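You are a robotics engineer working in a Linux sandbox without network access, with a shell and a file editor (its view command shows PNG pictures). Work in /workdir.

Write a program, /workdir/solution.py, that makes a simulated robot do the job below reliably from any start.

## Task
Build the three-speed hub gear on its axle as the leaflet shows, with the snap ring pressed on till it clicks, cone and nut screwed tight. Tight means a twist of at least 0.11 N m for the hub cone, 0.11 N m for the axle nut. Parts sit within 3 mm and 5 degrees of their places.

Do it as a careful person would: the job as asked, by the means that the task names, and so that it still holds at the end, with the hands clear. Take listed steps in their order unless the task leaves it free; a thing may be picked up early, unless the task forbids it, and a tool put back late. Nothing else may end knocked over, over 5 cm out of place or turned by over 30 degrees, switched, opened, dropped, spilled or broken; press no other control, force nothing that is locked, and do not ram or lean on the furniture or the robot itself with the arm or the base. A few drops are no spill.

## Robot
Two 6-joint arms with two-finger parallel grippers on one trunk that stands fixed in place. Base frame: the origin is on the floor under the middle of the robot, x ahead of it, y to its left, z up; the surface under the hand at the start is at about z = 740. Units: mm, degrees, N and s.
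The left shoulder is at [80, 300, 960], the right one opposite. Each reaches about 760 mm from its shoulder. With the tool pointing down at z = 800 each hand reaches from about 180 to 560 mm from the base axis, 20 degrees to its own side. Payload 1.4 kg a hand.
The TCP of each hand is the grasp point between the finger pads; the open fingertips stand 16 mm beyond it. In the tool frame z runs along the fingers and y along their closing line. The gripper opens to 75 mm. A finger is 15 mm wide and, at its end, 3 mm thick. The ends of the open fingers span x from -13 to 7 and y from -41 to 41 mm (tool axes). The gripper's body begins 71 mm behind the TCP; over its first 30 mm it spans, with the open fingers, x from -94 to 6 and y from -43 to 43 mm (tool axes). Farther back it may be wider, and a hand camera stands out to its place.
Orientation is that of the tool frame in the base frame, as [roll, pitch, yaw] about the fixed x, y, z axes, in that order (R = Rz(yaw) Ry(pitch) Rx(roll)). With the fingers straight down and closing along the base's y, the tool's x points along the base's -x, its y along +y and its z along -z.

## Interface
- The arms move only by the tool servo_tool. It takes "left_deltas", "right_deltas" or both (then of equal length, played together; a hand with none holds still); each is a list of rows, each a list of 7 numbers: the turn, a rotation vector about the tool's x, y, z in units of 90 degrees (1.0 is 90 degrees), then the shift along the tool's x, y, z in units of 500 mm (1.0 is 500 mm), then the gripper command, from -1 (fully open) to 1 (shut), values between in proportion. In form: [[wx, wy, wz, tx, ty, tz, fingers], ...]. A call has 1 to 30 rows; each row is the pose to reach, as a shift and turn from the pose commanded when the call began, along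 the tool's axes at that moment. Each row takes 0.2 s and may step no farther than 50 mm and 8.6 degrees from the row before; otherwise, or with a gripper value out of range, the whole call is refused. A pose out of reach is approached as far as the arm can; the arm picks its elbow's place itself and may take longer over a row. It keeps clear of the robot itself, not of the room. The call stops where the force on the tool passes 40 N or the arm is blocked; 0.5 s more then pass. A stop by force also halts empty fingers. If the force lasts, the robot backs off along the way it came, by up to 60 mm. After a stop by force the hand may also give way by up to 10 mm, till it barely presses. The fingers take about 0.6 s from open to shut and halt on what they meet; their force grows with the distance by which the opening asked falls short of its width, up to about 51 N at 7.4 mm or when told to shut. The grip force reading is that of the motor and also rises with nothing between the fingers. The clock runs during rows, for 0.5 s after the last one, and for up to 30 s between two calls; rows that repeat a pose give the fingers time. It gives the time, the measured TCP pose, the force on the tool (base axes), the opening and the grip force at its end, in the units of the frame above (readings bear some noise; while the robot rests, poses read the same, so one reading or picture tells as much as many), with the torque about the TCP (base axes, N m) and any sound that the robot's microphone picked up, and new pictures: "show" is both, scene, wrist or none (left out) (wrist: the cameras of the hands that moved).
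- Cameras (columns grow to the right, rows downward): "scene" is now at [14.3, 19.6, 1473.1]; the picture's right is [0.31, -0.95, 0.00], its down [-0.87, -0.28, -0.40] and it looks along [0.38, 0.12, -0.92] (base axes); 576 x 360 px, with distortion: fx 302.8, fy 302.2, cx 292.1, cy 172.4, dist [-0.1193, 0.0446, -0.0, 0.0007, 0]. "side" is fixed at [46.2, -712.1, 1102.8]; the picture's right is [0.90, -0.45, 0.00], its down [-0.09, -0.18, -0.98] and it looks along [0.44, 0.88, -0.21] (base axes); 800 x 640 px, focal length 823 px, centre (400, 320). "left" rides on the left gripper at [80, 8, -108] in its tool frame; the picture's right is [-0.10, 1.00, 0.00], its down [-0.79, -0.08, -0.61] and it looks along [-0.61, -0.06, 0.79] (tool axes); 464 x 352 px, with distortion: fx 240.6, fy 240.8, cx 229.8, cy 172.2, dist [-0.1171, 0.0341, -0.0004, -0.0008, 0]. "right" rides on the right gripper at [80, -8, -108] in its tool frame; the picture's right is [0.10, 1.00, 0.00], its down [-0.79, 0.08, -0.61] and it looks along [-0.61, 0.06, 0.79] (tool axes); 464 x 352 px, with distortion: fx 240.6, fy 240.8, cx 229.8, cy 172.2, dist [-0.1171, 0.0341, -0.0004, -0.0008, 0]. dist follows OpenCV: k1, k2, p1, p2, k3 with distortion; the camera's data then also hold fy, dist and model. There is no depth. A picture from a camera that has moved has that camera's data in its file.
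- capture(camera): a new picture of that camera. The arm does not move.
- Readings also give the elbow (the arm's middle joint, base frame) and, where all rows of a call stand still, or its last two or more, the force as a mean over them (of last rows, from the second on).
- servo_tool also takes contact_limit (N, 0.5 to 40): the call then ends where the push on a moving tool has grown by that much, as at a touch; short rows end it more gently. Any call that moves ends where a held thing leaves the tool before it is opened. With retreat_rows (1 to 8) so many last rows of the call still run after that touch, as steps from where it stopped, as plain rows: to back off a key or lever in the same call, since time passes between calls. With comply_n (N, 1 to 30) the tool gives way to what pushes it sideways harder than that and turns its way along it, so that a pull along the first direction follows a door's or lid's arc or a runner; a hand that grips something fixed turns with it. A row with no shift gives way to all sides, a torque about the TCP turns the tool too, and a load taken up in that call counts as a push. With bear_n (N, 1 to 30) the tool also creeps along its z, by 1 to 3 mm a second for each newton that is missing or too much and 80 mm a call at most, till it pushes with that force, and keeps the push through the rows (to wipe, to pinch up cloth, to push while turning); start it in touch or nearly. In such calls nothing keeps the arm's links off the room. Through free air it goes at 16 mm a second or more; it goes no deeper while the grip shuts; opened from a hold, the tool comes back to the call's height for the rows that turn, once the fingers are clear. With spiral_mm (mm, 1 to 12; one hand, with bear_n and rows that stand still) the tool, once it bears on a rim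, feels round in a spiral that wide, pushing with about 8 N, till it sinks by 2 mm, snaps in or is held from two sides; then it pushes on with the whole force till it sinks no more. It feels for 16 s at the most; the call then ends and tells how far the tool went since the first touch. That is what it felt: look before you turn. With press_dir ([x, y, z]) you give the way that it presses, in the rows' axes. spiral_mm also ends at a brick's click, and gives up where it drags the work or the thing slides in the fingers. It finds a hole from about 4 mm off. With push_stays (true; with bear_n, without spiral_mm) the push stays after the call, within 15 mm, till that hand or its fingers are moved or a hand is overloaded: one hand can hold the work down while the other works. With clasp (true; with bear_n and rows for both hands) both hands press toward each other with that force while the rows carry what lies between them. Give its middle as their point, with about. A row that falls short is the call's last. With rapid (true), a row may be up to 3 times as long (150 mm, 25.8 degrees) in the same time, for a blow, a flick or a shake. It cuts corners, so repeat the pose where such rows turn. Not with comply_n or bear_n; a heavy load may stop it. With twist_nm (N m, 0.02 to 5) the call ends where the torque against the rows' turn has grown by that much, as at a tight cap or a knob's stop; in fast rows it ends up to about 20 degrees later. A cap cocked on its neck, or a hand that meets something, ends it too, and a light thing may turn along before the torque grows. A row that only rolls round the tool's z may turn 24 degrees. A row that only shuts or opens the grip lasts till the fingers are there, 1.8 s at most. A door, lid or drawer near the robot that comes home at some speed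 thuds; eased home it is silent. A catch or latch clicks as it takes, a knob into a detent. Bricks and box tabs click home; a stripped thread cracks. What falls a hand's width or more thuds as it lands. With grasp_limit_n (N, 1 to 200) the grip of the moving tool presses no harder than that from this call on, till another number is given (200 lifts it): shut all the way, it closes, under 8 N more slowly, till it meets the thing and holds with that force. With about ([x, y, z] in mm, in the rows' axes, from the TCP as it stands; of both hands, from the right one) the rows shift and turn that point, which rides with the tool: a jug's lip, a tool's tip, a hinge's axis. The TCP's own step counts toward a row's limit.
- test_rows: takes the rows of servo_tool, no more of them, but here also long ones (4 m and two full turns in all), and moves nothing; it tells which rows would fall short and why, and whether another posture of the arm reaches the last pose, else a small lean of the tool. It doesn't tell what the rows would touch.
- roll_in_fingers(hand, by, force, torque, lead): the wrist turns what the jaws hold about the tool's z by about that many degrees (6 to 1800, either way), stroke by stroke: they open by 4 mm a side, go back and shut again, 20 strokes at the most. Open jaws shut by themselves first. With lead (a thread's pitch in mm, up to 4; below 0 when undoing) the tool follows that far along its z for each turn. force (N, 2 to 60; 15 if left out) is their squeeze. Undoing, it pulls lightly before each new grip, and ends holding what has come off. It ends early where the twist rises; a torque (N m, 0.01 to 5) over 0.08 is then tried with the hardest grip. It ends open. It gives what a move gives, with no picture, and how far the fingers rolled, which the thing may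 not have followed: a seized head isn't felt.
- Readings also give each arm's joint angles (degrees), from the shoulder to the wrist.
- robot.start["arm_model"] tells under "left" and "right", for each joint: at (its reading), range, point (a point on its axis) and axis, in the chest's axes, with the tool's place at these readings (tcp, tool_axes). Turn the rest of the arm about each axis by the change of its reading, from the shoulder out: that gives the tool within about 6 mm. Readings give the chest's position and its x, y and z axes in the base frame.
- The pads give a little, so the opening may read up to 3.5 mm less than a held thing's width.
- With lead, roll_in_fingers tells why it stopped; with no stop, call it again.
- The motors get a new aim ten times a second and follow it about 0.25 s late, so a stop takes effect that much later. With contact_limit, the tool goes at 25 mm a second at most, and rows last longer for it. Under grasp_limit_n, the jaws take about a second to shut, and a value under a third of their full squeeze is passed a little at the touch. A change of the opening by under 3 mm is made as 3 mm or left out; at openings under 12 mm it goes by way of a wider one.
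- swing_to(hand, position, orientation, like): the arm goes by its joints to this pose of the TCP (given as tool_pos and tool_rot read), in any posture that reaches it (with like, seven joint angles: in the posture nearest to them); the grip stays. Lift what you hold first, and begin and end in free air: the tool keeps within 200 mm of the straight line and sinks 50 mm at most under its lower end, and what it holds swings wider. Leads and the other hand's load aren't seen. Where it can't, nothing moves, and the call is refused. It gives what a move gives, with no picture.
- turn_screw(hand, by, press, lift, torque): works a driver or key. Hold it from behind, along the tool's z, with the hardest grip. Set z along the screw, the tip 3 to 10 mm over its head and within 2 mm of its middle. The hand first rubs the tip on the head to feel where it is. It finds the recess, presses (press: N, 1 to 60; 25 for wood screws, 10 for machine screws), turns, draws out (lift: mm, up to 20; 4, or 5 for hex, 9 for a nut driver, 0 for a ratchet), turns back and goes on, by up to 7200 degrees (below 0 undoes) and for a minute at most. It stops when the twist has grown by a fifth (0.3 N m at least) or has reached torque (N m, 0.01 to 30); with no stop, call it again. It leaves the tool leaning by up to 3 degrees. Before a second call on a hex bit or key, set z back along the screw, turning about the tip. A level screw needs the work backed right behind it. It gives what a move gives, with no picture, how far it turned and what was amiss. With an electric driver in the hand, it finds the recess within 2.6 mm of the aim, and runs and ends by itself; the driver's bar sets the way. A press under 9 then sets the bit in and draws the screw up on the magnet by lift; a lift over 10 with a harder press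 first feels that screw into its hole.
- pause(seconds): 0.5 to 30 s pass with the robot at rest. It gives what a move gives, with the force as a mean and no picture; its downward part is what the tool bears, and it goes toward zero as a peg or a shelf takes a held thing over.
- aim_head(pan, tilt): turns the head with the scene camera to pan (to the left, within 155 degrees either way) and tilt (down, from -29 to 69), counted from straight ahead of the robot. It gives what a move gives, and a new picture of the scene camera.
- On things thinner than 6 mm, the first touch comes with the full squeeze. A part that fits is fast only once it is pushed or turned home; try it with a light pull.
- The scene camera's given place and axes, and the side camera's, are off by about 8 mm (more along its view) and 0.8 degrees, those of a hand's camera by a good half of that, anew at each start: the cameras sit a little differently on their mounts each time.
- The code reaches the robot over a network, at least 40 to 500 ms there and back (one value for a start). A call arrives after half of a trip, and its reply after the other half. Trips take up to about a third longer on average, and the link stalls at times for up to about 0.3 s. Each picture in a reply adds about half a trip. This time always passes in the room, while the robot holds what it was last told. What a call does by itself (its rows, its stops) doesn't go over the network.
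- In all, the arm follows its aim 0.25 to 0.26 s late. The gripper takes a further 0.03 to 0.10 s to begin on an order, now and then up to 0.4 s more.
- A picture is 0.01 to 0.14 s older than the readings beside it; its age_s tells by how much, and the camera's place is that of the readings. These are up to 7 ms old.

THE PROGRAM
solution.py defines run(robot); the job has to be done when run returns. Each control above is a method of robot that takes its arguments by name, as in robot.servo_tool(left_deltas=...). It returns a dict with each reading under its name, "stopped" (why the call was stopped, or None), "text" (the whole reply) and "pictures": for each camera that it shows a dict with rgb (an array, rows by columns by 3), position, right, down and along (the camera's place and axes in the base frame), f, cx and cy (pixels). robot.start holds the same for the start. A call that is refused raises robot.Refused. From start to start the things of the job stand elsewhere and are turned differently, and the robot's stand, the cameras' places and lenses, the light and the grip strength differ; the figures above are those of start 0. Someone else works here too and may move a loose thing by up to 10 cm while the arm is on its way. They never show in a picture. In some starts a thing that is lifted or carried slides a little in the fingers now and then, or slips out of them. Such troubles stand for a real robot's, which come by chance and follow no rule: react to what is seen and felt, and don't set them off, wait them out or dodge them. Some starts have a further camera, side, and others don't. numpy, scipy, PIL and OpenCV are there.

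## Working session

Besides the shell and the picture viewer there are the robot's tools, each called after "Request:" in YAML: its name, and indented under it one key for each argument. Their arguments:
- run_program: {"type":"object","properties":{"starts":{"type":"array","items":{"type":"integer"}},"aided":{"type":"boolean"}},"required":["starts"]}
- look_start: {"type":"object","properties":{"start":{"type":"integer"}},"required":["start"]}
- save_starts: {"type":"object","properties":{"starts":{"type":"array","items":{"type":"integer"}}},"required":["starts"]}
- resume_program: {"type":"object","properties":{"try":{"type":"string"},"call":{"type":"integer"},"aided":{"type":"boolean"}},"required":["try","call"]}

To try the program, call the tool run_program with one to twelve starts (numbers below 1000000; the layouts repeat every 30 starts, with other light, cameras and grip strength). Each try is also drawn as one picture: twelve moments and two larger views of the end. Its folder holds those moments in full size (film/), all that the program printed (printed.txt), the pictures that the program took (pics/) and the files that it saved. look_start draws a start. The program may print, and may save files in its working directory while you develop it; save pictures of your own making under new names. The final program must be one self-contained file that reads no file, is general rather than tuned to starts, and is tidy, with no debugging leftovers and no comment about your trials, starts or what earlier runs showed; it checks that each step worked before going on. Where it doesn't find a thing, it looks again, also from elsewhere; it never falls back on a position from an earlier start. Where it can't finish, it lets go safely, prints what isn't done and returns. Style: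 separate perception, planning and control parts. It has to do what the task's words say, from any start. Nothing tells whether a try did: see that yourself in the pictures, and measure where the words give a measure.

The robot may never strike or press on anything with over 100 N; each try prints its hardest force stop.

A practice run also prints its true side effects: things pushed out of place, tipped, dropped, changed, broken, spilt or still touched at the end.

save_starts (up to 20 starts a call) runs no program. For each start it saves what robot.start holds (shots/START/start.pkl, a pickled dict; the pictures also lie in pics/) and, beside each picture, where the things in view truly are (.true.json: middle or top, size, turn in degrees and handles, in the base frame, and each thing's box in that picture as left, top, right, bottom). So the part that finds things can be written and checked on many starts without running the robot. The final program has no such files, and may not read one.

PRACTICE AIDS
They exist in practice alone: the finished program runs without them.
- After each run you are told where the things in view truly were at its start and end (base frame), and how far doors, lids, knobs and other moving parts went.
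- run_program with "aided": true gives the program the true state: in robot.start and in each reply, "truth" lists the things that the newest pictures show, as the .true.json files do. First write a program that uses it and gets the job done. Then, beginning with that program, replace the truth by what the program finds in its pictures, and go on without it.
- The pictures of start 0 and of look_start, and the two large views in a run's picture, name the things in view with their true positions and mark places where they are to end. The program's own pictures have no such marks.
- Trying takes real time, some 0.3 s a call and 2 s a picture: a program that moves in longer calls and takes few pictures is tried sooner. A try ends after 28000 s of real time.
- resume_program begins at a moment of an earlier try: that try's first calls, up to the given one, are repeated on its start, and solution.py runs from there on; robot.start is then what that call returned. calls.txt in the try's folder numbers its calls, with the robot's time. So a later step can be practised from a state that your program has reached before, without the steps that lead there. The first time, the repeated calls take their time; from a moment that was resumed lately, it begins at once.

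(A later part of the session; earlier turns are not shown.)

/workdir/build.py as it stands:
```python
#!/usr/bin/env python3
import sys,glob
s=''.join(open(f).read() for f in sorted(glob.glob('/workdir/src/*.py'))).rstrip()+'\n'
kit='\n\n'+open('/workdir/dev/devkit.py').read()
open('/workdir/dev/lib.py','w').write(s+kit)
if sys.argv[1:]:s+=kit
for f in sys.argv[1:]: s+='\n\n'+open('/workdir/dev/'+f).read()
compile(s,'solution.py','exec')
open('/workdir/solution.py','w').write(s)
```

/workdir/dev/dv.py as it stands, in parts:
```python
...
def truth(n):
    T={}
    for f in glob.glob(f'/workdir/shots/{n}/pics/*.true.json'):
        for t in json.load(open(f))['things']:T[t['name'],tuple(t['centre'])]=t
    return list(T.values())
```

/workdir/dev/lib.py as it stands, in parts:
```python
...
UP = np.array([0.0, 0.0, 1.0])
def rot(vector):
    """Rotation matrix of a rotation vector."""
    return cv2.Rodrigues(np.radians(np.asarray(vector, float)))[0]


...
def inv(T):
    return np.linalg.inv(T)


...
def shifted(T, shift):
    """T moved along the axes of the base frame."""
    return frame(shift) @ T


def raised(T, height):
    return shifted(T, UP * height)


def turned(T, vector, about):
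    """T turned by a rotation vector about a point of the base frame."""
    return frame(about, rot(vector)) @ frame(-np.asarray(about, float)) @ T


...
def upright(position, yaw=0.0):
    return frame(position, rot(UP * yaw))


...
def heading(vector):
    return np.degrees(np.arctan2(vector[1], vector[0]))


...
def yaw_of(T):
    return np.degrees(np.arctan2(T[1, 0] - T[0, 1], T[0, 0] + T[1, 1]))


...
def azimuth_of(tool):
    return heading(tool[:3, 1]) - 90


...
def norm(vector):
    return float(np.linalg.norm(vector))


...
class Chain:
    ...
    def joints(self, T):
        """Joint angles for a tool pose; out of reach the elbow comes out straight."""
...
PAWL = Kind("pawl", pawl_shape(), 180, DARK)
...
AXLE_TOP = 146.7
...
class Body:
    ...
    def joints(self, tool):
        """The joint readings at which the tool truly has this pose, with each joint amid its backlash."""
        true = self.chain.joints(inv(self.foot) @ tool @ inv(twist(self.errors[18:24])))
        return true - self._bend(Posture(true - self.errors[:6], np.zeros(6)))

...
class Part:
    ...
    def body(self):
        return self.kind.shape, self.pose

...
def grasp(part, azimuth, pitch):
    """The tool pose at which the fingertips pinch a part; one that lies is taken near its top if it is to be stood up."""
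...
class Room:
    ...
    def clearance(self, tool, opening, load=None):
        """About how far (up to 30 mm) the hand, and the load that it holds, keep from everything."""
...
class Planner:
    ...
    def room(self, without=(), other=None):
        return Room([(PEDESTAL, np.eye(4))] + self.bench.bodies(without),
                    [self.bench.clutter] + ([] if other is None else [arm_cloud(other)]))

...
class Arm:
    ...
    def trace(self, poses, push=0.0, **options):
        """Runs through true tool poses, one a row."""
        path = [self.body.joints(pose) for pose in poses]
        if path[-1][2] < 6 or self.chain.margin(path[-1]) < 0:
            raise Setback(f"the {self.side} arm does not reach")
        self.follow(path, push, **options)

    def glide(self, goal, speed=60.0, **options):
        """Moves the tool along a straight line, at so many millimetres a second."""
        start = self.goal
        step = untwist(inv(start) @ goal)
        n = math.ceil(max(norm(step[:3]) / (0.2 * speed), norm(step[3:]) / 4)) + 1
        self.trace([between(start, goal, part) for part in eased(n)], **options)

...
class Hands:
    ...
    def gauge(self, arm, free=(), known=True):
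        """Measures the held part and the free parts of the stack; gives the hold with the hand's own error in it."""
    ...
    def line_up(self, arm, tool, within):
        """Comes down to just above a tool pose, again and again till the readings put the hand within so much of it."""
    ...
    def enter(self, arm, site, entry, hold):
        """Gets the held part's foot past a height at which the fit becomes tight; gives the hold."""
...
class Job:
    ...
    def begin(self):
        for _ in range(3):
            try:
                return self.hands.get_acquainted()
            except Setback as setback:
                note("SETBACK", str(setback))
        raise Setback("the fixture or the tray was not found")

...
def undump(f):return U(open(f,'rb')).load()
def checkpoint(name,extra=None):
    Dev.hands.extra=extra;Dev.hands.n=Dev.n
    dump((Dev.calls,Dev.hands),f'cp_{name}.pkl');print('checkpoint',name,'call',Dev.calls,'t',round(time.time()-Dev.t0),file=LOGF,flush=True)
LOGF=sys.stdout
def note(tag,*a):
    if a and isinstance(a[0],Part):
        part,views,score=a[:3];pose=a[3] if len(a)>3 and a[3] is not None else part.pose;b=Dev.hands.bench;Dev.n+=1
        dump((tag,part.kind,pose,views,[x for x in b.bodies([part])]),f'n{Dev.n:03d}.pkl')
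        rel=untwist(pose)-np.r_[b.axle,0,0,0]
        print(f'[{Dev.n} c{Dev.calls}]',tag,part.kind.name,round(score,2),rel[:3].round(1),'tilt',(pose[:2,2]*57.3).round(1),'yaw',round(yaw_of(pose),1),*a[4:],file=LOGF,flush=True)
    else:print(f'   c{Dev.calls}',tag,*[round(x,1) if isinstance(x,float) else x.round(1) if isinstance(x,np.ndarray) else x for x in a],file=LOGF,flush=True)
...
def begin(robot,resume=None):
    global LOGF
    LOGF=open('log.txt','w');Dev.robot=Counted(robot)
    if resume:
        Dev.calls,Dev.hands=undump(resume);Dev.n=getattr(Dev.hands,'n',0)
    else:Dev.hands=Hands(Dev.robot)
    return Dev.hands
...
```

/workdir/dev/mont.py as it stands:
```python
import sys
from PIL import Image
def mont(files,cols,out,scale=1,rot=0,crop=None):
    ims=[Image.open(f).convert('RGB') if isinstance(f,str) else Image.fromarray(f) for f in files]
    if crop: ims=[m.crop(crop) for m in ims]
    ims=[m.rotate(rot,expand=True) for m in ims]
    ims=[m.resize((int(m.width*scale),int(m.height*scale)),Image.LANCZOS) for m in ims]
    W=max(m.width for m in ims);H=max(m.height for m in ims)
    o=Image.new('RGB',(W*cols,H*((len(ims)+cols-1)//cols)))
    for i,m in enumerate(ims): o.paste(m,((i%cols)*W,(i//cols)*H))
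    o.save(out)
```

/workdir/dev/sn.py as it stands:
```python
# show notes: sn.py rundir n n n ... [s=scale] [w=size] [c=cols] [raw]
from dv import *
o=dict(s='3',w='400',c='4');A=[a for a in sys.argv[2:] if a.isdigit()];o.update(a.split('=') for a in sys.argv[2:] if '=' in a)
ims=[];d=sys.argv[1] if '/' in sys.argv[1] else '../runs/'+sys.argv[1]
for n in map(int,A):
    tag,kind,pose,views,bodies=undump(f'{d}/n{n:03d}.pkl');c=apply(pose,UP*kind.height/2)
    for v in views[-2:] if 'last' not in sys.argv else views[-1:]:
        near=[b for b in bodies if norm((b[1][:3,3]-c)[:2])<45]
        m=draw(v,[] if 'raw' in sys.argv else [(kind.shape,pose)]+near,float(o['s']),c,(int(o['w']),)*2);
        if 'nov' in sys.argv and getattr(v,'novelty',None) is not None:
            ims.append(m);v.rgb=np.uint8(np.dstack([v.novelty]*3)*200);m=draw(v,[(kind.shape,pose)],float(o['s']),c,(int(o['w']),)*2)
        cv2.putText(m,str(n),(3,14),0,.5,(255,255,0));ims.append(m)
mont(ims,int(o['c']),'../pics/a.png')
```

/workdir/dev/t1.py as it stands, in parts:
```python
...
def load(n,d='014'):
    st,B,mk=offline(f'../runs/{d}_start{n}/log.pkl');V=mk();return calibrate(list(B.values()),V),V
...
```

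```bash
cd /workdir/dev; rm -f ../pics/a.png; OMP_NUM_THREADS=1 python sn.py 061_start116 57 58 s=4 w=400 c=4 raw; cp ../pics/a.png /tmp/a1.png;  OMP_NUM_THREADS=1 python sn.py 061_start118 70 71 s=4 w=400 c=4 raw; python -c "
import cv2,numpy as np
cv2.imwrite('../pics/a.png',np.vstack([cv2.imread('/tmp/a1.png'),cv2.imread('../pics/a.png')]))"
```

```text
(no output)
```

View /workdir/pics/a.png

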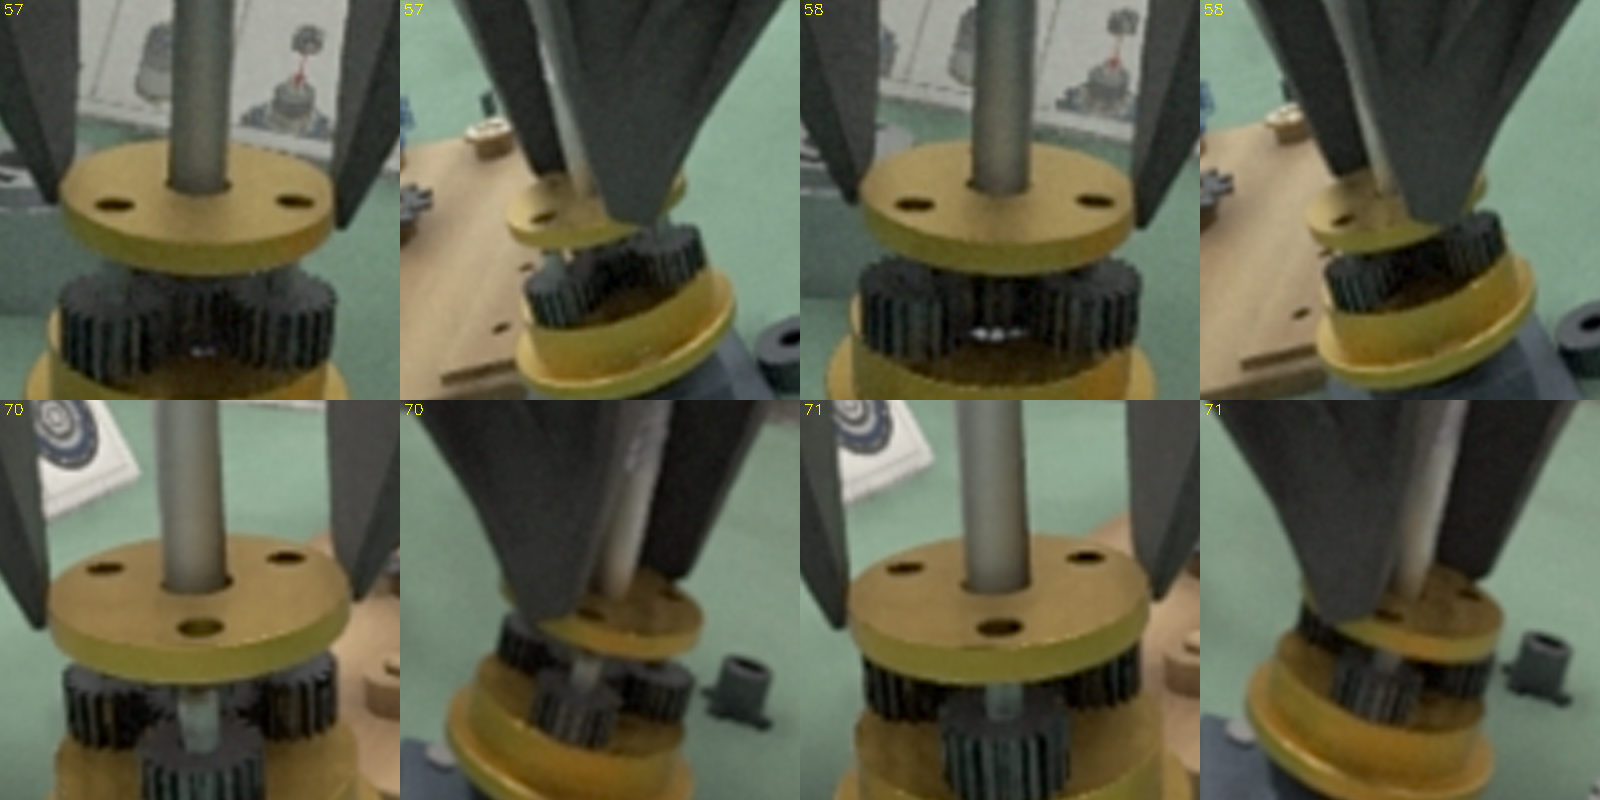

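```bash
cd /workdir; python - <<'E'
import json,glob
f=sorted(glob.glob('shots/26/pics/*scene*.true.json'))[0]
d=json.load(open(f));print(type(d));d=d if isinstance(d,list) else d[list(d)[0]]
for t in d:
    if 'pin' in t['name'] or 'pawl' in t['name']:print(t)
E
ls runs/061_start116 | grep -v "^[ng][0-9]" | tr '\n' ' '; for r in 061_start115 061_start90 061_start97 061_start131 061_start69 061_start98 060_start32 060_start86; do echo $r; grep "ENTER cage plate 77\|way cage plate" runs/$r/log.txt | head -4 | cut -c1-100; done
```

```text
<class 'dict'>
calls.txt cp_built1.pkl cp_built2.pkl cp_built3.pkl cp_built4.pkl cp_built5.pkl cp_built6.pkl cp_built7.pkl cp_over1.pkl cp_over2.pkl cp_over3.pkl cp_over4.pkl cp_over5.pkl cp_over6.pkl cp_over7.pkl cp_over8.pkl cp_recovered1123.pkl cp_recovered1312.pkl cp_recovered1500.pkl cp_recovered1692.pkl cp_recovered1876.pkl cp_recovered749.pkl cp_recovered932.pkl cp_setback1121.pkl cp_setback1293.pkl cp_setback1498.pkl cp_setback1674.pkl cp_setback1874.pkl cp_setback2043.pkl cp_setback747.pkl cp_setback916.pkl cp_survey.pkl film film.png log.txt moves.txt pics printed.txt solution.py survey.pkl 061_start115
   c603 way cage plate right 36.0 42.9 1.5
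   c650 ENTER cage plate 77.6 [-0.2  0.2 -3.1] [-1.1, -0.3, 1.6]
061_start90
   c555 way cage plate right 36.0 39.7 1.3
   c605 ENTER cage plate 77.6 [-0.3  0.2 -1.9] [-0.3, -0.4, 1.4]
061_start97
   c576 way cage plate left 36.0 16.4 -1.1
   c621 ENTER cage plate 77.6 [ 0.2 -0.1 -2.9] [1.2, 0.3, 1.6]
061_start131
   c609 way cage plate left 36.0 28.0 -0.9
   c658 ENTER cage plate 77.6 [-0.7  0.  -2.9] [-0.4, -0.1, 0.8]
   c688 ENTER cage plate 77.6 [-0.6  0.2 -3. ] [-2.9, 0.4, 1.3]
061_start69
   c687 way cage plate right 36.0 37.0 -3.7
   c736 ENTER cage plate 77.6 [-0.5  0.7 -2.8] [1.3, 1.9, -0.4]
   c745 ENTER cage plate 77.6 [-0.4 -0.  -3.5] [-2.7, -1.2, 0.7]
061_start98
   c571 way cage plate right 36.0 -17.8 4.9
   c616 ENTER cage plate 77.6 [ 0.5 -0.2 -1.2] [-2.3, 1.2, 8.1]
   c625 ENTER cage plate 77.6 [ 0.5 -0.7 -1.4] [-3.4, 0.8, 7.6]
   c634 ENTER cage plate 77.6 [ 0.6  0.3 -1.4] [-2.1, -0.5, 6.9]
060_start32
   c691 way cage plate left 36.0 3.6 -7.8
   c738 ENTER cage plate 77.6 [-0.2  0.2 -2.1] [0.2, 0.2, 1.9]
060_start86
   c566 way cage plate right 36.0 15.4 1.2
   c610 ENTER cage plate 77.6 [-0.7  0.5 -3.4] [-0.2, -0.1, 1.6]Traceback (most recent call last):
  File "<stdin>", line 4, in <module>
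TypeError: 'float' object is not iterable
```

```bash
cd /workdir; grep -n "def truth" -A6 dev/dv.py; cd dev; python - <<'E'
from dv import *
for t in truth(26):
    if 'pin' in t['name'] and 'pinion pin' in t['name'] or 'pawl' in t['name']:print(t)
E
cat > x2.py <<'E'
def run(robot):
    h=begin(robot,'/workdir/runs/061_start116/cp_over8.pkl')
    def show(tag):
        T=robot.capture(camera='right')['truth']
        for t in T:
            if any(k in t['name'] for k in('cage','pinion')):print(tag,{k:v for k,v in t.items() if k in('name','centre','tilt','yaw','foot_top_z','top','axis','tilt_toward')},file=LOGF,flush=True)
    show('a')
E
cd ..; ./build.py x2.py
```

```text
63:def truth(n):
64-    T={}
65-    for f in glob.glob(f'/workdir/shots/{n}/pics/*.true.json'):
66-        for t in json.load(open(f))['things']:T[t['name'],tuple(t['centre'])]=t
67-    return list(T.values())
{'name': 'pinion pin', 'centre': [483.0, -239.0, 764.0], 'size': [5.0, 5.0, 28.0], 'yaw': -105.0, 'tilt': 0, 'foot_top_z': [750.0, 778.0]}
{'name': 'pinion pin', 'centre': [472.0, -277.0, 764.0], 'size': [5.0, 5.0, 28.0], 'yaw': -105.0, 'tilt': 0, 'foot_top_z': [750.0, 778.0]}
{'name': 'pawl', 'centre': [490.0, -482.0, 747.0], 'size': [12.0, 5.0, 14.0], 'yaw': 67.0, 'tilt': 0, 'foot_top_z': [740.0, 754.0]}
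{'name': 'pawl', 'centre': [498.0, -144.0, 742.0], 'size': [12.0, 5.0, 14.0], 'yaw': -94.0, 'tilt': 90, 'foot_top_z': [740.0, 745.0]}
```

```bash
cd /workdir; cat > dev/x2.py <<'E'
def run(robot):
    h=begin(robot,'/workdir/runs/061_start116/cp_over8.pkl');arm,site,hold=h.extra;part=arm.load
    def show(tag):
        T=robot.capture(camera='left')['truth'];T=T['things'] if isinstance(T,dict) else T
        print(tag,[(t['name'].split()[-1],*map(int,t['centre'][:2]),int(t['foot_top_z'][0]),t['tilt']) for t in T if any(k in t['name'] for k in('cage','pinion'))],file=LOGF,flush=True)
    show('over')
    hold=h.enter(arm,site,AXLE_TOP,hold)
    def tool(height,offset=(0,0,0),tilt=(0,0,0)):
        seat=site.seat(yaw_of(part.pose),77.6+height)@upright((0,0,0),offset[2])
        R=rot(UP*azimuth_of(arm.goal));seat=turned(seat,R@np.array(tilt,float),seat[:3,3])
        return shifted(seat,R@(offset[0],offset[1],0))@inv(hold)
    def where(tag):note(tag,rot(-UP*azimuth_of(arm.goal))@(arm.tool@hold-tool(0)@hold)[:3,3],arm.reply[arm.side+'_wrist_force'])
    arm.glide(tool(5),30);hold=h.gauge(arm,site.movable);checkpoint('low',(arm,site,hold))
    h.line_up(arm,tool(0,(-.7,0,0)),.7)
    arm.trace([tool(z,(-.7,0,0)) for z in(1.5,.5,-.5,-1.5,-2.5,-3.5)]);where('pressed');show('pressed')
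    for k in range(3):
        for turn in(4,8,4,0,-4,-8,-4,0):arm.trace([tool(-3.5,(-.7,0,turn))]*2)
        where('wiggled');show('wiggled')
E
./build.py x2.py
```

```text
(no output)
```

Request:
resume_program:
  try: "061_start116"
  call: 590
  aided: true

```text
start 116: the program ran to its end; ended at 880 s after 51 calls; force stops 0; side effects: hub plate is still touched; picture: runs/062_start116/film.png
truly, at the start (base frame, mm): planet cage middle [299.0, -166.0, 749.0], turned -143.0 degrees; pinion pin middle [493.0, -200.0, 764.0], turned -105.0 degrees; planet pinion middle [325.0, 40.0, 745.0], turned -127.0 degrees; pinion pin middle [483.0, -239.0, 764.0], turned -105.0 degrees; planet pinion middle [580.0, 58.0, 745.0], turned 49.0 degrees; pinion pin middle [472.0, -277.0, 764.0], turned -105.0 degrees; planet pinion middle [477.0, 236.0, 745.0], turned -98.0 degrees; cage plate middle [545.0, -230.0, 762.0], turned -65.0 degrees; sliding clutch middle [330.0, 99.0, 749.0], turned -148.0 degrees; gear ring middle [564.0, -20.0, 760.0], turned -90.0 degrees; clutch spring middle [537.0, -498.0, 749.0], turned -68.0 degrees; pawl middle [490.0, -482.0, 747.0], turned 67.0 degrees; pawl middle [498.0, -144.0, 742.0], turned -94.0 degrees; ball ring middle [558.0, 175.0, 750.0], turned -103.0 degrees; sprocket driver middle [380.0, -44.0, 754.0], turned -59.0 degrees; sprocket middle [541.0, -316.0, 762.0], turned -95.0 degrees
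truly, at the end (base frame, mm): planet cage middle [458.0, -120.0, 791.0], turned -179.0 degrees; pinion pin middle [444.0, -112.0, 804.0], turned -123.0 degrees; planet pinion middle [458.0, -136.0, 805.0], turned 11.0 degrees; pinion pin middle [458.0, -136.0, 804.0], turned -31.0 degrees; planet pinion middle [472.0, -112.0, 805.0], turned -84.0 degrees; pinion pin middle [472.0, -112.0, 804.0], turned 103.0 degrees; planet pinion middle [444.0, -112.0, 805.0], turned -131.0 degrees; cage plate middle [458.0, -120.0, 816.0], turned -58.0 degrees; sliding clutch middle [330.0, 99.0, 749.0], turned -148.0 degrees; gear ring middle [564.0, -20.0, 760.0], turned -90.0 degrees; clutch spring middle [537.0, -498.0, 749.0], turned -68.0 degrees; pawl middle [490.0, -482.0, 747.0], turned 67.0 degrees; pawl middle [498.0, -144.0, 742.0], turned -94.0 degrees; ball ring middle [558.0, 175.0, 750.0], turned -103.0 degrees; sprocket driver middle [380.0, -44.0, 754.0], turned -59.0 degrees; sprocket middle [541.0, -316.0, 762.0], turned -95.0 degrees
```

```bash
cd /workdir; d=$(ls -d runs/062*); grep -v lined $d/log.txt | cut -c1-260; cat $d/printed.txt | tail -5
```

```text
over [('cage', 458, -120, 782, 0), ('pin', 445, -112, 790, 3), ('pinion', 458, -135, 800, 0), ('pin', 458, -135, 790, 0), ('pinion', 471, -112, 800, 0), ('pin', 471, -111, 790, 0), ('pinion', 445, -112, 800, 0), ('plate', 458, -120, 898, 1)]
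   c1890 ENTER cage plate 146.7 [-0.9  0.3 -2.4] [-1.9, -0.8, 8.6]
[301 c1893] gauge cage plate 0.84 [  1.1   0.8 146.6] tilt [-0.1  0.4] yaw 32.3 | [0.68 0.64 0.84] 0.91 [ 3.3 -0.1 18.1] [  0.2   0.3  41.3 -88.7]
[302 c1897] gauge cage plate 0.81 [ -0.1   1.  151.8] tilt [0.3 0.6] yaw 33.7 | [0.68 0.64 0.81] 0.95 [ 3.4 -0.1 17.9] [  0.1   0.4  41.2 -88.9]
   c1899 ENTER cage plate 146.7 [-0.8  0.5 -4. ] [0.3, -0.9, 1.6]
[303 c1902] gauge cage plate 0.83 [ -0.   -0.  143.1] tilt [ 0.1 -0.3] yaw 32.4 | [0.67 0.65 0.83] 0.88 [ 3.5 -0.1 17.8] [  0.2   0.4  41.3 -88.5]
[304 c1906] gauge cage plate 0.84 [-0.5 -0.2 82. ] tilt [-0.7 -0.4] yaw 32.6 | [0.64 0.65 0.84] 0.8 [ 3.4 -0.1 17.8] [  0.1   0.4  41.5 -88.8]
checkpoint low call 1906 t 301
   c1908 pressed [ 0.2 -0.4 -1.4] [-3.2, -2.3, 8.2]
pressed [('cage', 458, -120, 782, 0), ('pin', 445, -112, 789, 6), ('pinion', 458, -135, 800, 0), ('pin', 458, -135, 790, 0), ('pinion', 471, -112, 800, 0), ('pin', 472, -111, 790, 0), ('pinion', 445, -112, 800, 0), ('plate', 459, -120, 817, 0)]
   c1916 wiggled [-0.6 -0.2 -3.6] [2.7, 2.4, -1.7]
wiggled [('cage', 458, -120, 782, 0), ('pin', 444, -112, 790, 0), ('pinion', 457, -136, 800, 0), ('pin', 458, -136, 790, 3), ('pinion', 472, -112, 800, 0), ('pin', 472, -112, 790, 2), ('pinion', 444, -112, 800, 0), ('plate', 458, -120, 813, 1)]
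   c1924 wiggled [-0.4  0.  -3.7] [3.8, 2.0, -1.0]
wiggled [('cage', 458, -120, 782, 0), ('pin', 444, -112, 790, 0), ('pinion', 458, -136, 800, 0), ('pin', 458, -136, 790, 2), ('pinion', 472, -112, 800, 0), ('pin', 472, -112, 790, 1), ('pinion', 444, -112, 800, 0), ('plate', 458, -120, 813, 1)]
   c1932 wiggled [-0.2  0.3 -4. ] [3.9, 2.6, -1.2]
wiggled [('cage', 458, -120, 782, 0), ('pin', 444, -112, 790, 0), ('pinion', 458, -136, 800, 0), ('pin', 458, -136, 790, 2), ('pinion', 472, -112, 800, 0), ('pin', 472, -112, 790, 0), ('pinion', 444, -112, 800, 0), ('plate', 458, -120, 813, 1)]
```

```bash
cd /workdir; cat dev/rp.py; for r in 061_start131 061_start98 061_start118 061_start116 061_start115 061_start97 061_start90 061_start69; do grep -B1 "do not look\|has shifted" runs/$r/log.txt | grep "^\[" | sed "s/^/$r /" | cut -c1-190; done; grep -B8 "pawl has shifted" runs/061_start131/log.txt | cut -c1-200; grep -B3 "plate has shifted" runs/061_start98/log.txt | cut -c1-200
```

```text
from dv import *
import time
def replay(s,n):
    g0,a=undump(f'../runs/057_start{s}/g{n:03d}.pkl')
    focus=g0.errors[g0.hand.body].pose[:3,3]
    g=Gauge(g0.bench,g0.views,focus,g0.free);t=time.time();ok=g.measure(*a);b=g.bench;p=a[0] or g.free[-1];T=g.riders[p].pose
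    print(s,n,p.kind.name,ok,(T[:3,3]-b.axle).round(1),'tilt',(T[:2,2]*57.3).round(1),'yaw',round(yaw_of(T),1),np.array([r.score for r in g.riders.values()]),'play',[r for r in g.riders.values()][1].freedoms[0].x[:2] if len(b.built)>1 else '',[round(yaw_of(f.pose),1) for f in g.free],round(time.time()-t,1))
    return g
if __name__=='__main__':
  for a in sys.argv[1:]:
    s,ns=a.split(':')
    for n in ns.split(','):replay(s,int(n))
061_start131 [64 c661] gauge cage plate 0.28 [ 1.5 -1.7 74.4] tilt [ 27.9 -15.9] yaw 13.8 | [0.6  0.61 0.28] 0.65 [ 2.2 -0.6 19.9] [ -0.2  -0.2  41.3 134.8]
061_start98 [114 c952] gauge cage plate 0.28 [ 2.9 -0.4 72.2] tilt [-43.5   3.5] yaw 38.6 | [0.75 0.64 0.28] 0.87 [ 4.9 -0.  22.2] [  0.3   0.1  41.4 -82.3]
061_start118 [67 c930] gauge cage plate 0.22 [ 1.2 -1.7 75.5] tilt [ 32.1 -30.1] yaw 9.9 | [0.56 0.59 0.22] 0.73 [ 3.5 -0.5 19.6] [ 0.3 -0.3 40.9  8.7]
   c962 closing in [-1.   0.3 13.4]
[100 c965] locate pawl 0.72 [107.1  54.9  -0.6] tilt [-0.4  0.2] yaw -1.6 [0.72]
   c965 closing in [-0.  -1.6  2.2]
[101 c968] locate pawl 0.73 [106.9  54.4  -1.1] tilt [-0.5  0.3] yaw -2.1 [0.73]
   c968 closing in [ 0.1 -1.8 -0.1]
   c969 gripped 10.8 12
[102 c980] gauge pawl 0.62 [-14.   15.1 159.1] tilt [0.2 0.1] yaw 45.1 | [0.6  0.7  0.67 0.62] 0.96 [ 7.8 -0.1 19.9] [ 0.9 -0.3 46.7 41.7]
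   c980 hold [ 7.8 -0.1 19.9] [10.2  0.  23.2]
   c980 SETBACK the pawl has shifted in the fingers
checkpoint recovered954 call 954 t 1096
[115 c964] gauge cage plate 0.83 [  1.4   0.4 158.1] tilt [-4.7  0.4] yaw 37.0 | [0.75 0.66 0.83] 0.95 [ 4.6  0.  17.7] [  0.6  -0.1  41.5 -80.3]
   c964 hold [ 4.6  0.  17.7] [ 4.4  0.  17.3]
   c964 SETBACK the cage plate has shifted in the fingers
```

```bash
cd /workdir; grep -v lined runs/061_start97/log.txt | awk '/c9[0-9][0-9]/' | cut -c1-190 | sed -n 1,42p; echo; grep -B9 "c801 SETBACK" runs/061_start90/log.txt | cut -c1-170;  grep -B4 "c1601 SETBACK" runs/061_start90/log.txt | cut -c1-170; grep -B7 "c1053 SETBACK" runs/061_start115/log.txt | cut -c1-170
```

```text
[93 c903] gauge pawl 0.51 [-16.6  12.8  88.2] tilt [ 0.8 -0.4] yaw 51.2 | [0.63 0.75 0.68 0.51] 0.63 [11.  -0.1 24.1] [ 0.5  0.7 47.2 52.1]
   c910 ENTER pawl 87.4 [-0.3  1.3 -1.4] [0.6, -0.6, 2.2]
[94 c913] gauge pawl 0.59 [-12.9  12.3  86.8] tilt [0.1 0.2] yaw 52.0 | [0.62 0.74 0.69 0.59] 0.66 [10.1 -0.1 22.8] [ 0.8  1.  47.1 54.6]
[95 c917] gauge pawl 0.7 [-14.5  13.2  93.9] tilt [-0.2  0.8] yaw 54.2 | [0.61 0.76 0.69 0.7 ] 0.68 [10.2 -0.2 22.9] [ 0.6  1.1 47.3 50.6]
   c919 ENTER pawl 87.4 [ 0.7 -0.3 -0.4] [-1.1, 1.8, 5.4]
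[96 c923] gauge pawl 0.57 [-15.4  11.1  91.5] tilt [-0.2 -0.3] yaw 50.4 | [0.64 0.7  0.71 0.57] 0.63 [ 9.8 -0.2 23. ] [ 0.6  0.6 47.1 51.1]
   c925 ENTER pawl 87.4 [ 0.1  0.8 -2.1] [-0.2, -1.4, 1.7]
[97 c928] gauge pawl 0.59 [-12.5  12.1  84.7] tilt [0.2 0.6] yaw 50.7 | [0.61 0.75 0.68 0.59] 0.71 [10.  -0.2 23. ] [ 0.7  0.9 46.9 54.5]
   c929 SEAT pawl [ 0.4 -0.7  0.1] [3.6, -0.2, 0.6]
[98 c935] gauge pawl 0.54 [-13.5  11.1  81.5] tilt [-0.1 -0.2] yaw 51.9 | [0.61 0.74 0.72 0.54] 0.85  [ 0.6  0.6 47.1 51.9]
   c936 way pawl right 41.0 52.7 -1.5
   c936 turn right -83.6 29.8 64.8 3
   c944 SETBACK the right arm stopped: stopped in row 2 (right hand): the force on the tool passed its limit at 47 N (the readings are from after the stop); the commanded pose is now the mea
   c945 way pawl right 41.0 52.7 -1.5
   c945 turn right -83.6 29.8 64.8 3
   c951 gripped 54.9 56
   c952 turned [ 1.2  0.2  0.  -0.2  0.2 -0.5] 24.8
   c956 gripped 55.4 56
   c957 turned [-1.2 -0.5  0.1 -0.1 -0.5 -0.5] -2.9
   c961 gripped 55.9 56
   c962 turned [ 5.   0.4  0.6 -0.1  1.  -0.4] -30.4
[99 c973] locate pawl 0.75 [ 21.1 -81.4  -1. ] tilt [ 0.1 -0.1] yaw 2.8 [0.75]
   c973 closing in [ 3.8 -3.1 46.2]
[100 c977] locate pawl 0.76 [ 20.4 -80.6  -0.8] tilt [ 0.2 -0.3] yaw 3.6 [0.76]
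   c977 closing in [-1.1 -1.5 15.9]
[101 c980] locate pawl 0.72 [ 19.9 -79.7  -1.4] tilt [ 0.4 -0.5] yaw 2.7 [0.72]
   c980 closing in [-0.6 -2.1  0.3]
[102 c983] locate pawl 0.7 [ 19.6 -79.7  -0.9] tilt [ 0.6 -0.7] yaw 3.0 [0.7]
   c983 closing in [-0.8  0.5  0.1]
   c984 gripped 0.0 12
   c984 SETBACK the fingers missed the pawl
   c985 way pawl right 41.0 55.7 0.4
[103 c994] locate pawl 0.17 [ 22.6 -74.6  -1.6] tilt [-0.5  0.8] yaw 175.8 [0.17]
   c994 SETBACK the pawl is not where it was

checkpoint built11 call 782 t 813
   c782 detour pawl right 20.0 72.8 [365.6  51.2 765.7] -30.2 28
[80 c793] locate pawl 0.65 [-208.7 -126.1   -0.4] tilt [ 0. -0.] yaw 56.9 [0.65]
   c793 closing in [ 1.3  0.6 45.8]
[81 c797] locate pawl 0.66 [-209.4 -125.4   -1.2] tilt [ 0.1 -0.1] yaw 57.5 [0.66]
   c797 closing in [-0.9 -0.8 16.5]
[82 c800] locate pawl 0.68 [-209.8 -124.9   -1.4] tilt [ 0.1 -0.1] yaw 57.6 [0.68]
   c800 closing in [-0.  -0.7 -0.9]
   c801 gripped 3.7 12
   c801 SETBACK the fingers missed the pawl
   c1584 wrung False -118.3 15.8
   c1589 wrung False -117.9 15.8
[163 c1595] gauge axle nut 0.56 [ -1.    0.2 137.5] tilt [-0.  -0.3] yaw -93.6 | [0.72 0.68 0.56] 0.92 
   c1597 wrung False -118.4 16.1
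   c1601 SETBACK the fingers missed the axle nut
[114 c1047] locate sprocket driver 0.74 [159.1 203.8  -0.7] tilt [-0.8 -0.1] yaw 0.4 [0.74]
   c1047 closing in [ 0.5 -1.  17.2]
[115 c1050] locate sprocket driver 0.72 [159.4 204.7  -0.6] tilt [-1.  -0.2] yaw 0.8 [0.72]
   c1050 closing in [ 0.  -0.1  0.5]
   c1051 gripped 34.0 35.2
  SHORT 1053 stopped stopped (left hand): the held thing left the tool; the commanded pose is now the measured one
  TEXT 1053 stopped (left hand): the held thing left the tool; the commanded pose is now the measured one
   c1053 SETBACK the left arm stopped: stopped (left hand): the held thing left the tool; the commanded pose is now the measured one
```

```bash
cd /workdir; sed -n 936,947p runs/061_start97/calls.txt | cut -c1-200; grep -E "^(93[6-9]|94[0-9]|950) " runs/061_start97/moves.txt | cut -d' ' -f1-10,23-28; sed -n 1597,1603p runs/061_start90/calls.txt | cut -c1-200; grep -A12 "c1601 SETBACK" runs/061_start90/log.txt | cut -c1-150
```

```text
936 1377.8 s servo_tool
937 1378.9 s swing_to
938 1382.8 s servo_tool
939 1383.6 s swing_to
940 1386.1 s servo_tool
941 1387.8 s servo_tool
942 1389.8 s servo_tool
943 1391.0 s servo_tool
944 1392.0 s servo_tool
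945 1393.9 s servo_tool
946 1395.0 s swing_to
947 1397.9 s servo_tool
936 1 0 5 -16.977 15.87 89.948 33.269 12.511 15.384 -16.671 15.787 90.238 32.848 13.118 15.758
938 1 0 14 20.247 15.757 73.944 90.299 0.0 0.247 20.386 15.506 73.658 90.736 0.0 0.186
940 -1 0 9 41.534 68.356 12.63 63.481 -11.177 -18.517 41.378 68.69 11.691 64.373 -10.316 -18.819
942 -1 0 6 41.599 67.017 26.619 50.822 -11.138 -18.464 39.841 65.19 26.183 46.831 -4.563 -20.795
943 -1 0 2 42.751 68.276 26.951 53.532 -15.138 -16.792 40.136 67.007 24.13 48.972 -4.923 -20.46
945 -1 0 6 39.444 68.087 11.643 58.751 -3.535 -20.012 39.955 68.519 12.62 57.842 -4.083 -20.982
947 -1 0 11 41.534 68.356 12.63 63.481 -11.177 -18.517 41.801 67.443 14.4 62.35 -10.825 -18.419
949 -1 0 6 41.599 67.017 26.619 50.822 -11.138 -18.464 41.691 66.793 27.308 50.286 -11.378 -18.305
950 -1 0 2 41.535 67.154 26.163 51.114 -11.026 -18.535 41.51 67.491 25.712 51.327 -10.856 -18.41
1597 2633.3 s servo_tool
1598 2634.4 s servo_tool
1599 2635.9 s servo_tool
1600 2642.2 s servo_tool
1601 2643.7 s servo_tool
1602 2645.4 s servo_tool
1603 2646.9 s servo_tool
   c1601 SETBACK the fingers missed the axle nut
checkpoint setback1601 call 1601 t 1634
checkpoint recovered1603 call 1603 t 1635
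[164 c1616] revisit axle nut 0.72 [ -0.2   0.4 136.5] tilt [-0.2 -0. ] yaw -95.3 [0.7  0.72 0.35 0.25]
   c1616 screw left 20 -94.4 35.6
[165 c1630] gauge axle nut 0.57 [  0.    0.4 136.1] tilt [-0.1 -0.1] yaw -95.6 | [0.74 0.67 0.57] 0.89 
   c1632 wrung False -116.3 16.1
  SHORT 1637 stopped stopped in row 5 (left hand): the torque grew by the amount asked; the commanded pose is now the measured one
   c1637 wrung True -8.7 16.1
  SHORT 1642 stopped stopped in row 4 (left hand): the torque grew by the amount asked; the commanded pose is now the measured one
   c1642 wrung True 1.0 16.1
[166 c1648] gauge axle nut 0.69 [ -0.2   0.3 135.7] tilt [-0.1  0. ] yaw 15.0 | [0.77 0.68 0.69] 0.92 
checkpoint built20 call 1649 t 1664
```

```bash
cd /workdir; grep -A6 "c1240 detour" runs/061_start98/log.txt | cut -c1-330 | head -8; grep -E "^(124[0-9]) " runs/061_start98/moves.txt | cut -d' ' -f1-10,23-28; grep "stock pawl" runs/061_start98/log.txt runs/061_start69/log.txt; cat src/20_kinematics.py | sed -n 1,83p
```

```text
   c1240 detour pawl right -10.0 -49.1 [ 481.1 -200.3  765.6] -29.9 28
  SHORT 1250 right hand out of reach, approached as far as the arm can row 4 (row 4: the arm would meet the robot's body; short by 15.0 mm and 5.0 degrees)
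  TEXT 1250 right hand out of reach, approached as far as the arm can: row 4 (row 4: the arm would meet the robot's body; short by 15.0 mm and 5.0 degrees)
   c1250 SETBACK the right arm stopped: out of reach
checkpoint setback1250 call 1250 t 1367
  SHORT 1251 right hand out of reach, approached as far as the arm can row 1 (row 1: the arm would meet the robot's body; short by 4.0 mm and 0.0 degrees)
  TEXT 1251 right hand out of reach, approached as far as the arm can: row 1 (row 1: the arm would meet the robot's body; short by 4.0 mm and 0.0 degrees)
1240 -1 0 4 -4.733 11.084 92.57 48.34 2.406 0.273 -4.853 10.94 92.949 47.825 2.664 0.305
1242 1 0 18 19.969 15.757 73.952 90.29 0.0 -0.031 20.029 15.885 73.733 90.582 -0.1 0.129
1245 -1 0 25 -79.761 12.584 123.119 55.077 -2.392 36.647 -79.87 12.765 123.007 55.111 -2.391 35.801
1247 -1 0 3 -75.775 12.584 123.119 55.077 -2.392 36.647 -75.983 13.067 123.108 54.789 -2.446 35.777
runs/061_start98/log.txt:   c114 stock pawl 0.2 [ 206.7 -426.   747. ] False 0.0
runs/061_start98/log.txt:   c114 stock pawl 0.1 [ 149.8 -461.2  747. ] False 135.0
runs/061_start69/log.txt:   c150 stock pawl 0.2 [ 650.6 -177.4  747. ] False 112.5
runs/061_start69/log.txt:   c150 stock pawl 0.2 [683.7 -68.8 747. ] False 157.5
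# ---------------------------------------------------------------------------
# Kinematics
# ---------------------------------------------------------------------------

class Chain:
    """Nominal kinematics of one arm. Joints: swivel, shoulder, elbow, wrist pitch, yaw and roll."""

    AXES = (2, 1, 1, 1, 0, 2)
    MASSES = np.array([0.0, 1.47, 0.98, 0.47, 0.40, 0.70])

    def __init__(self, model, chest):
        real = [i for i, axis in enumerate(model["axis"]) if norm(axis) > 0.5]
        points = np.array(model["point"])[real] + chest
        axes = np.array(model["axis"])[real]
        tool = frame(np.array(model["tcp"]) + chest, rot(rotvec(np.array(model["tool_axes"]).T)))
        wrist = points[5] + axes[5] * np.dot(points[4] - points[5], axes[5])
        self.base = np.r_[points[0, :2], points[1, 2]]
        self.links = np.zeros((6, 3))
        self.links[0] = self.base
        self.links[1, 0] = norm(points[1] - self.base)
        self.links[2:5, 2] = [norm(points[2] - points[1]), norm(points[3] - points[2]), norm(wrist - points[3])]
        self.tip = -apply(inv(tool), wrist)
        self.centres = np.r_[self.links[1:] / 2, [UP * 0.45 * self.tip[2]]]
        at = self.joints(tool)
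        signs = np.sign([np.dot(T[:3, k], a) for T, k, a in zip(self.frames(at), self.AXES, axes)])
        travel = np.array(model["range"])[real] - np.array(model["at"])[real, None]
        self.limits = np.sort(at[:, None] + signs[:, None] * travel, axis=1)
        self.limits[2, 0] = 0.0

    def frames(self, q):
        """Frames of the six links and of the tool."""
        T, out = np.eye(4), []
        for link, axis, angle in zip(self.links, self.AXES, np.radians(q)):
            i, j = (axis + 1) % 3, (axis + 2) % 3
            step = frame(link)
            step[i, i] = step[j, j] = math.cos(angle)
            step[j, i] = math.sin(angle)
            step[i, j] = -step[j, i]
            T = T @ step
            out.append(T)
        return np.array(out + [T @ frame(self.tip)])

    def tool(self, q):
        return self.frames(q)[6]

    def joints(self, T):
        """Joint angles for a tool pose; out of reach the elbow comes out straight."""
        wrist = T[:3, 3] - T[:3, :3] @ self.tip - self.base
        swivel = math.atan2(wrist[1], wrist[0])
        cos, sin = math.cos(swivel), math.sin(swivel)
        ahead, aside = cos * T[0] + sin * T[1], cos * T[1] - sin * T[0]
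        lean = math.atan2(ahead[2], T[2, 2]) % (2 * math.pi)
        upper, fore, hand = self.links[2:5, 2]
        out = math.hypot(wrist[0], wrist[1]) - self.links[1, 0] - hand * math.sin(lean)
        up = wrist[2] - hand * math.cos(lean)
        elbow = math.acos(min(1, max(-1, (out ** 2 + up ** 2 - upper ** 2 - fore ** 2) / (2 * upper * fore))))
        shoulder = math.atan2(out, up) - math.atan2(fore * math.sin(elbow), upper + fore * math.cos(elbow))
        yaw = -math.asin(min(1, max(-1, aside[2])))
        return np.degrees([swivel, shoulder, elbow, lean - shoulder - elbow, yaw, math.atan2(aside[0], aside[1])])

    def margin(self, q):
        """Degrees between the joints and their nearest limit."""
        return min((q - self.limits[:, 0]).min(), (self.limits[:, 1] - q).min())

    def axes(self, frames):
        return frames[np.arange(6), :3, self.AXES]

    def gravity(self, q):
        """Torque (N m) of the arm's own weight about each joint."""
        frames = self.frames(q)
        centres = np.einsum("nij,nj->ni", frames[:6, :3, :3], self.centres) + frames[:6, :3, 3]
        mass = np.cumsum(self.MASSES[::-1])[::-1]
        moment = np.cumsum((centres * self.MASSES[:, None])[::-1], axis=0)[::-1] - mass[:, None] * frames[:6, :3, 3]
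        axes = self.axes(frames)
        return 9.81e-3 * (moment[:, 0] * axes[:, 1] - moment[:, 1] * axes[:, 0])

    def torques(self, q, force, moment=(0, 0, 0)):
        """Joint torques (N m) with which the TCP exerts a force and a moment."""
        frames = self.frames(q)
        levers = (frames[6, :3, 3] - frames[:6, :3, 3]) / 1000
        return (self.axes(frames) * (np.cross(levers, force) + moment)).sum(1)
```

```bash
cd /workdir/dev; cat > /tmp/t.py <<'E'
from sim import *
c,h=undump('../runs/061_start69/cp_built12.pkl');b=h.bench;pl=h.planner
p=[p for p in b.loose if p.kind is PAWL][0];arm=h.arms[1];room=pl.room([p]);print(p.middle,arm.chain.base,arm.body.errors[:6])
hd=heading(p.middle-arm.chain.base)
for pitch in 40,44,48,52,55,58,62:
    t=grasp(p,hd,pitch);print(pitch,[round(arm.body.joints(raised(t,z))[2],1) for z in(0,16,30,45)],round(room.clearance(t,22),1))
for n in range(30):
    R=sorted((min(norm(np.array(t['centre'][:2])-(60,s)) for s in(300,-300)),t['name'].split()[-1]) for t in truth(n) if t['name'] in KIND)
    o=[(round(r),k) for r,k in R if r>625 or r<215]
    if o:print(n,o,end='; ')
E
PYTHONPATH=.:$PYTHONPATH OMP_NUM_THREADS=1 python /tmp/t.py; cd ../runs; for d in 05[67]* 06[01]*; do grep -h "stock \(hub cone\|axle nut\)" $d/log.txt | head -2 | python3 -c "
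import sys,re,math
for l in sys.stdin:
    v=[float(x) for x in re.findall(r'-?[\d.]+',l[l.index('['):l.index(']')])];r=min(math.hypot(v[0]-60,v[1]-s) for s in(300,-300))
    if r>620 or r<230:print('$d',l.split()[3],round(r))"; done
```

```text
[683.72 -68.82 747.  ] [  59.9 -300.1  959.9] [ 1.24  0.82 -0.32 -1.04  0.03 -4.24]
40 [np.float64(0.1), np.float64(0.1), np.float64(0.1), np.float64(0.1)] 6.5
44 [np.float64(27.9), np.float64(27.5), np.float64(26.7), np.float64(25.4)] -1.3
48 [np.float64(39.4), np.float64(39.3), np.float64(38.9), np.float64(38.2)] -8.4
52 [np.float64(47.7), np.float64(47.9), np.float64(47.8), np.float64(47.4)] -15.6
55 [np.float64(52.8), np.float64(53.1), np.float64(53.1), np.float64(52.9)] -16.1
58 [np.float64(57.1), np.float64(57.5), np.float64(57.7), np.float64(57.6)] -16.8
62 [np.float64(61.8), np.float64(62.5), np.float64(62.8), np.float64(63.0)] -28.6
3 [(173, 'pawl')]; 4 [(206, 'cage')]; 5 [(643, 'pawl')]; 6 [(658, 'ring'), (658, 'cage')]; 8 [(178, 'pawl'), (185, 'pawl'), (205, 'ring'), (629, 'driver'), (673, 'pinion')]; 9 [(656, 'ring'), (661, 'pawl')]; 15 [(630, 'pawl')]; 20 [(671, 'driver')]; 27 [(191, 'pinion'), (214, 'pinion')]; 28 [(160, 'pawl')]; 29 [(636, 'pinion')]; 057_start39 nut 656
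057_start53 cone 627
061_start118 cone 194
061_start69 nut 656
061_start98 nut 634
```

```bash
cd /workdir; grep -B3 -A3 "c1071 SETBACK" runs/061_start131/log.txt | cut -c1-160; grep -A12 "c150 detour" runs/061_start131/log.txt | tail -5| cut -c1-120; grep -B2 -A3 "c484 SETBACK" runs/061_start69/log.txt | cut -c1-160; grep "spring" runs/061_start118/log.txt | cut -c1-150 | head -20; cd dev; rm -f ../pics/a.png; OMP_NUM_THREADS=1 python sn.py 061_start118 1 3 s=5 w=400 c=4
```

```text
[111 c1065] locate ball ring 0.43 [  9.7 171.5  -0.8] tilt [-0.6 -0. ] yaw 51.9 [0.43]
   c1065 closing in [-0.4  1.5 43.8]
[112 c1071] locate ball ring 0.31 [  9.9 171.7  -0.9] tilt [-0.8 -0.1] yaw 52.1 [0.31]
   c1071 SETBACK the ball ring is not where it was
checkpoint setback1071 call 1071 t 1113
   c1154 stock ball ring 0.5 [441.8 199.7 750. ] False 0.0
checkpoint recovered1154 call 1154 t 1160
   c173 down 3.0 [-0.7 -0.8  2.6]
   c174 down 2.0 [-0.4 -0.8  2. ]
   c175 down 1.0 [-1.1 -0.7  1.3]
   c176 down 0.0 [-1.3 -0.8  0.6]
   c177 down -1.0 [-1.1 -0.8 -0.6]
   c481 closing in [ 1.3 -1.2 17.5]
[41 c484] locate planet pinion 0.36 [ 14.4 317.    1.9] tilt [ 0.1 -0. ] yaw -0.0 [0.36]
   c484 SETBACK the planet pinion is not where it was
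checkpoint setback484 call 484 t 570
   c567 stock planet pinion 0.5 [559.8 414.7 745. ] False 0.0
checkpoint recovered567 call 567 t 631
   c142 stock clutch spring 0.3 [413.9  -4.  755.9] False 0.0
   c142 detour clutch spring left 0.0 -43.4 [423.9 136.  764.2] 0.0 30
[1 c152] locate clutch spring 0.22 [ 11.5 -23.1   7.2] tilt [-0. -0.] yaw -0.0 [0.22]
   c152 SETBACK the clutch spring is not where it was
   c235 stock clutch spring 0.2 [413.1  -2.7 755.9] False 0.0
   c235 detour clutch spring left 0.0 -43.4 [423.9 136.  764.2] 0.0 30
[2 c244] locate clutch spring 0.17 [ 12.1 -22.3   7.3] tilt [ 0. -0.] yaw 0.0 [0.17]
   c244 SETBACK the clutch spring is not where it was
   c327 stock clutch spring 0.1 [413.3  -4.3 755.9] False 0.0
   c327 detour clutch spring left 0.0 -43.3 [423.9 136.  764.2] 0.0 30
[3 c337] locate clutch spring 0.22 [ 11.7 -22.    6.6] tilt [ 0. -0.] yaw 0.0 [0.22]
   c337 SETBACK the clutch spring is not where it was
   c420 stock clutch spring 0.1 [413.9  -4.5 755.9] False 0.0
   c420 detour clutch spring left 0.0 -31.3 [423.9 136.  764.2] 0.0 30
[4 c429] locate clutch spring 0.6 [  6.4 -28.6   6. ] tilt [ 0. -0.] yaw -0.0 [0.6]
[5 c433] locate clutch spring 0.6 [  6.4 -28.7   6. ] tilt [ 0.1 -0. ] yaw -0.0 [0.6]
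[6 c436] locate clutch spring 0.6 [  6.4 -28.7   6. ] tilt [ 0.1 -0. ] yaw -0.0 [0.6]
[7 c439] locate clutch spring 0.6 [  6.4 -28.7   6. ] tilt [ 0.2 -0. ] yaw -0.0 [0.6]
```

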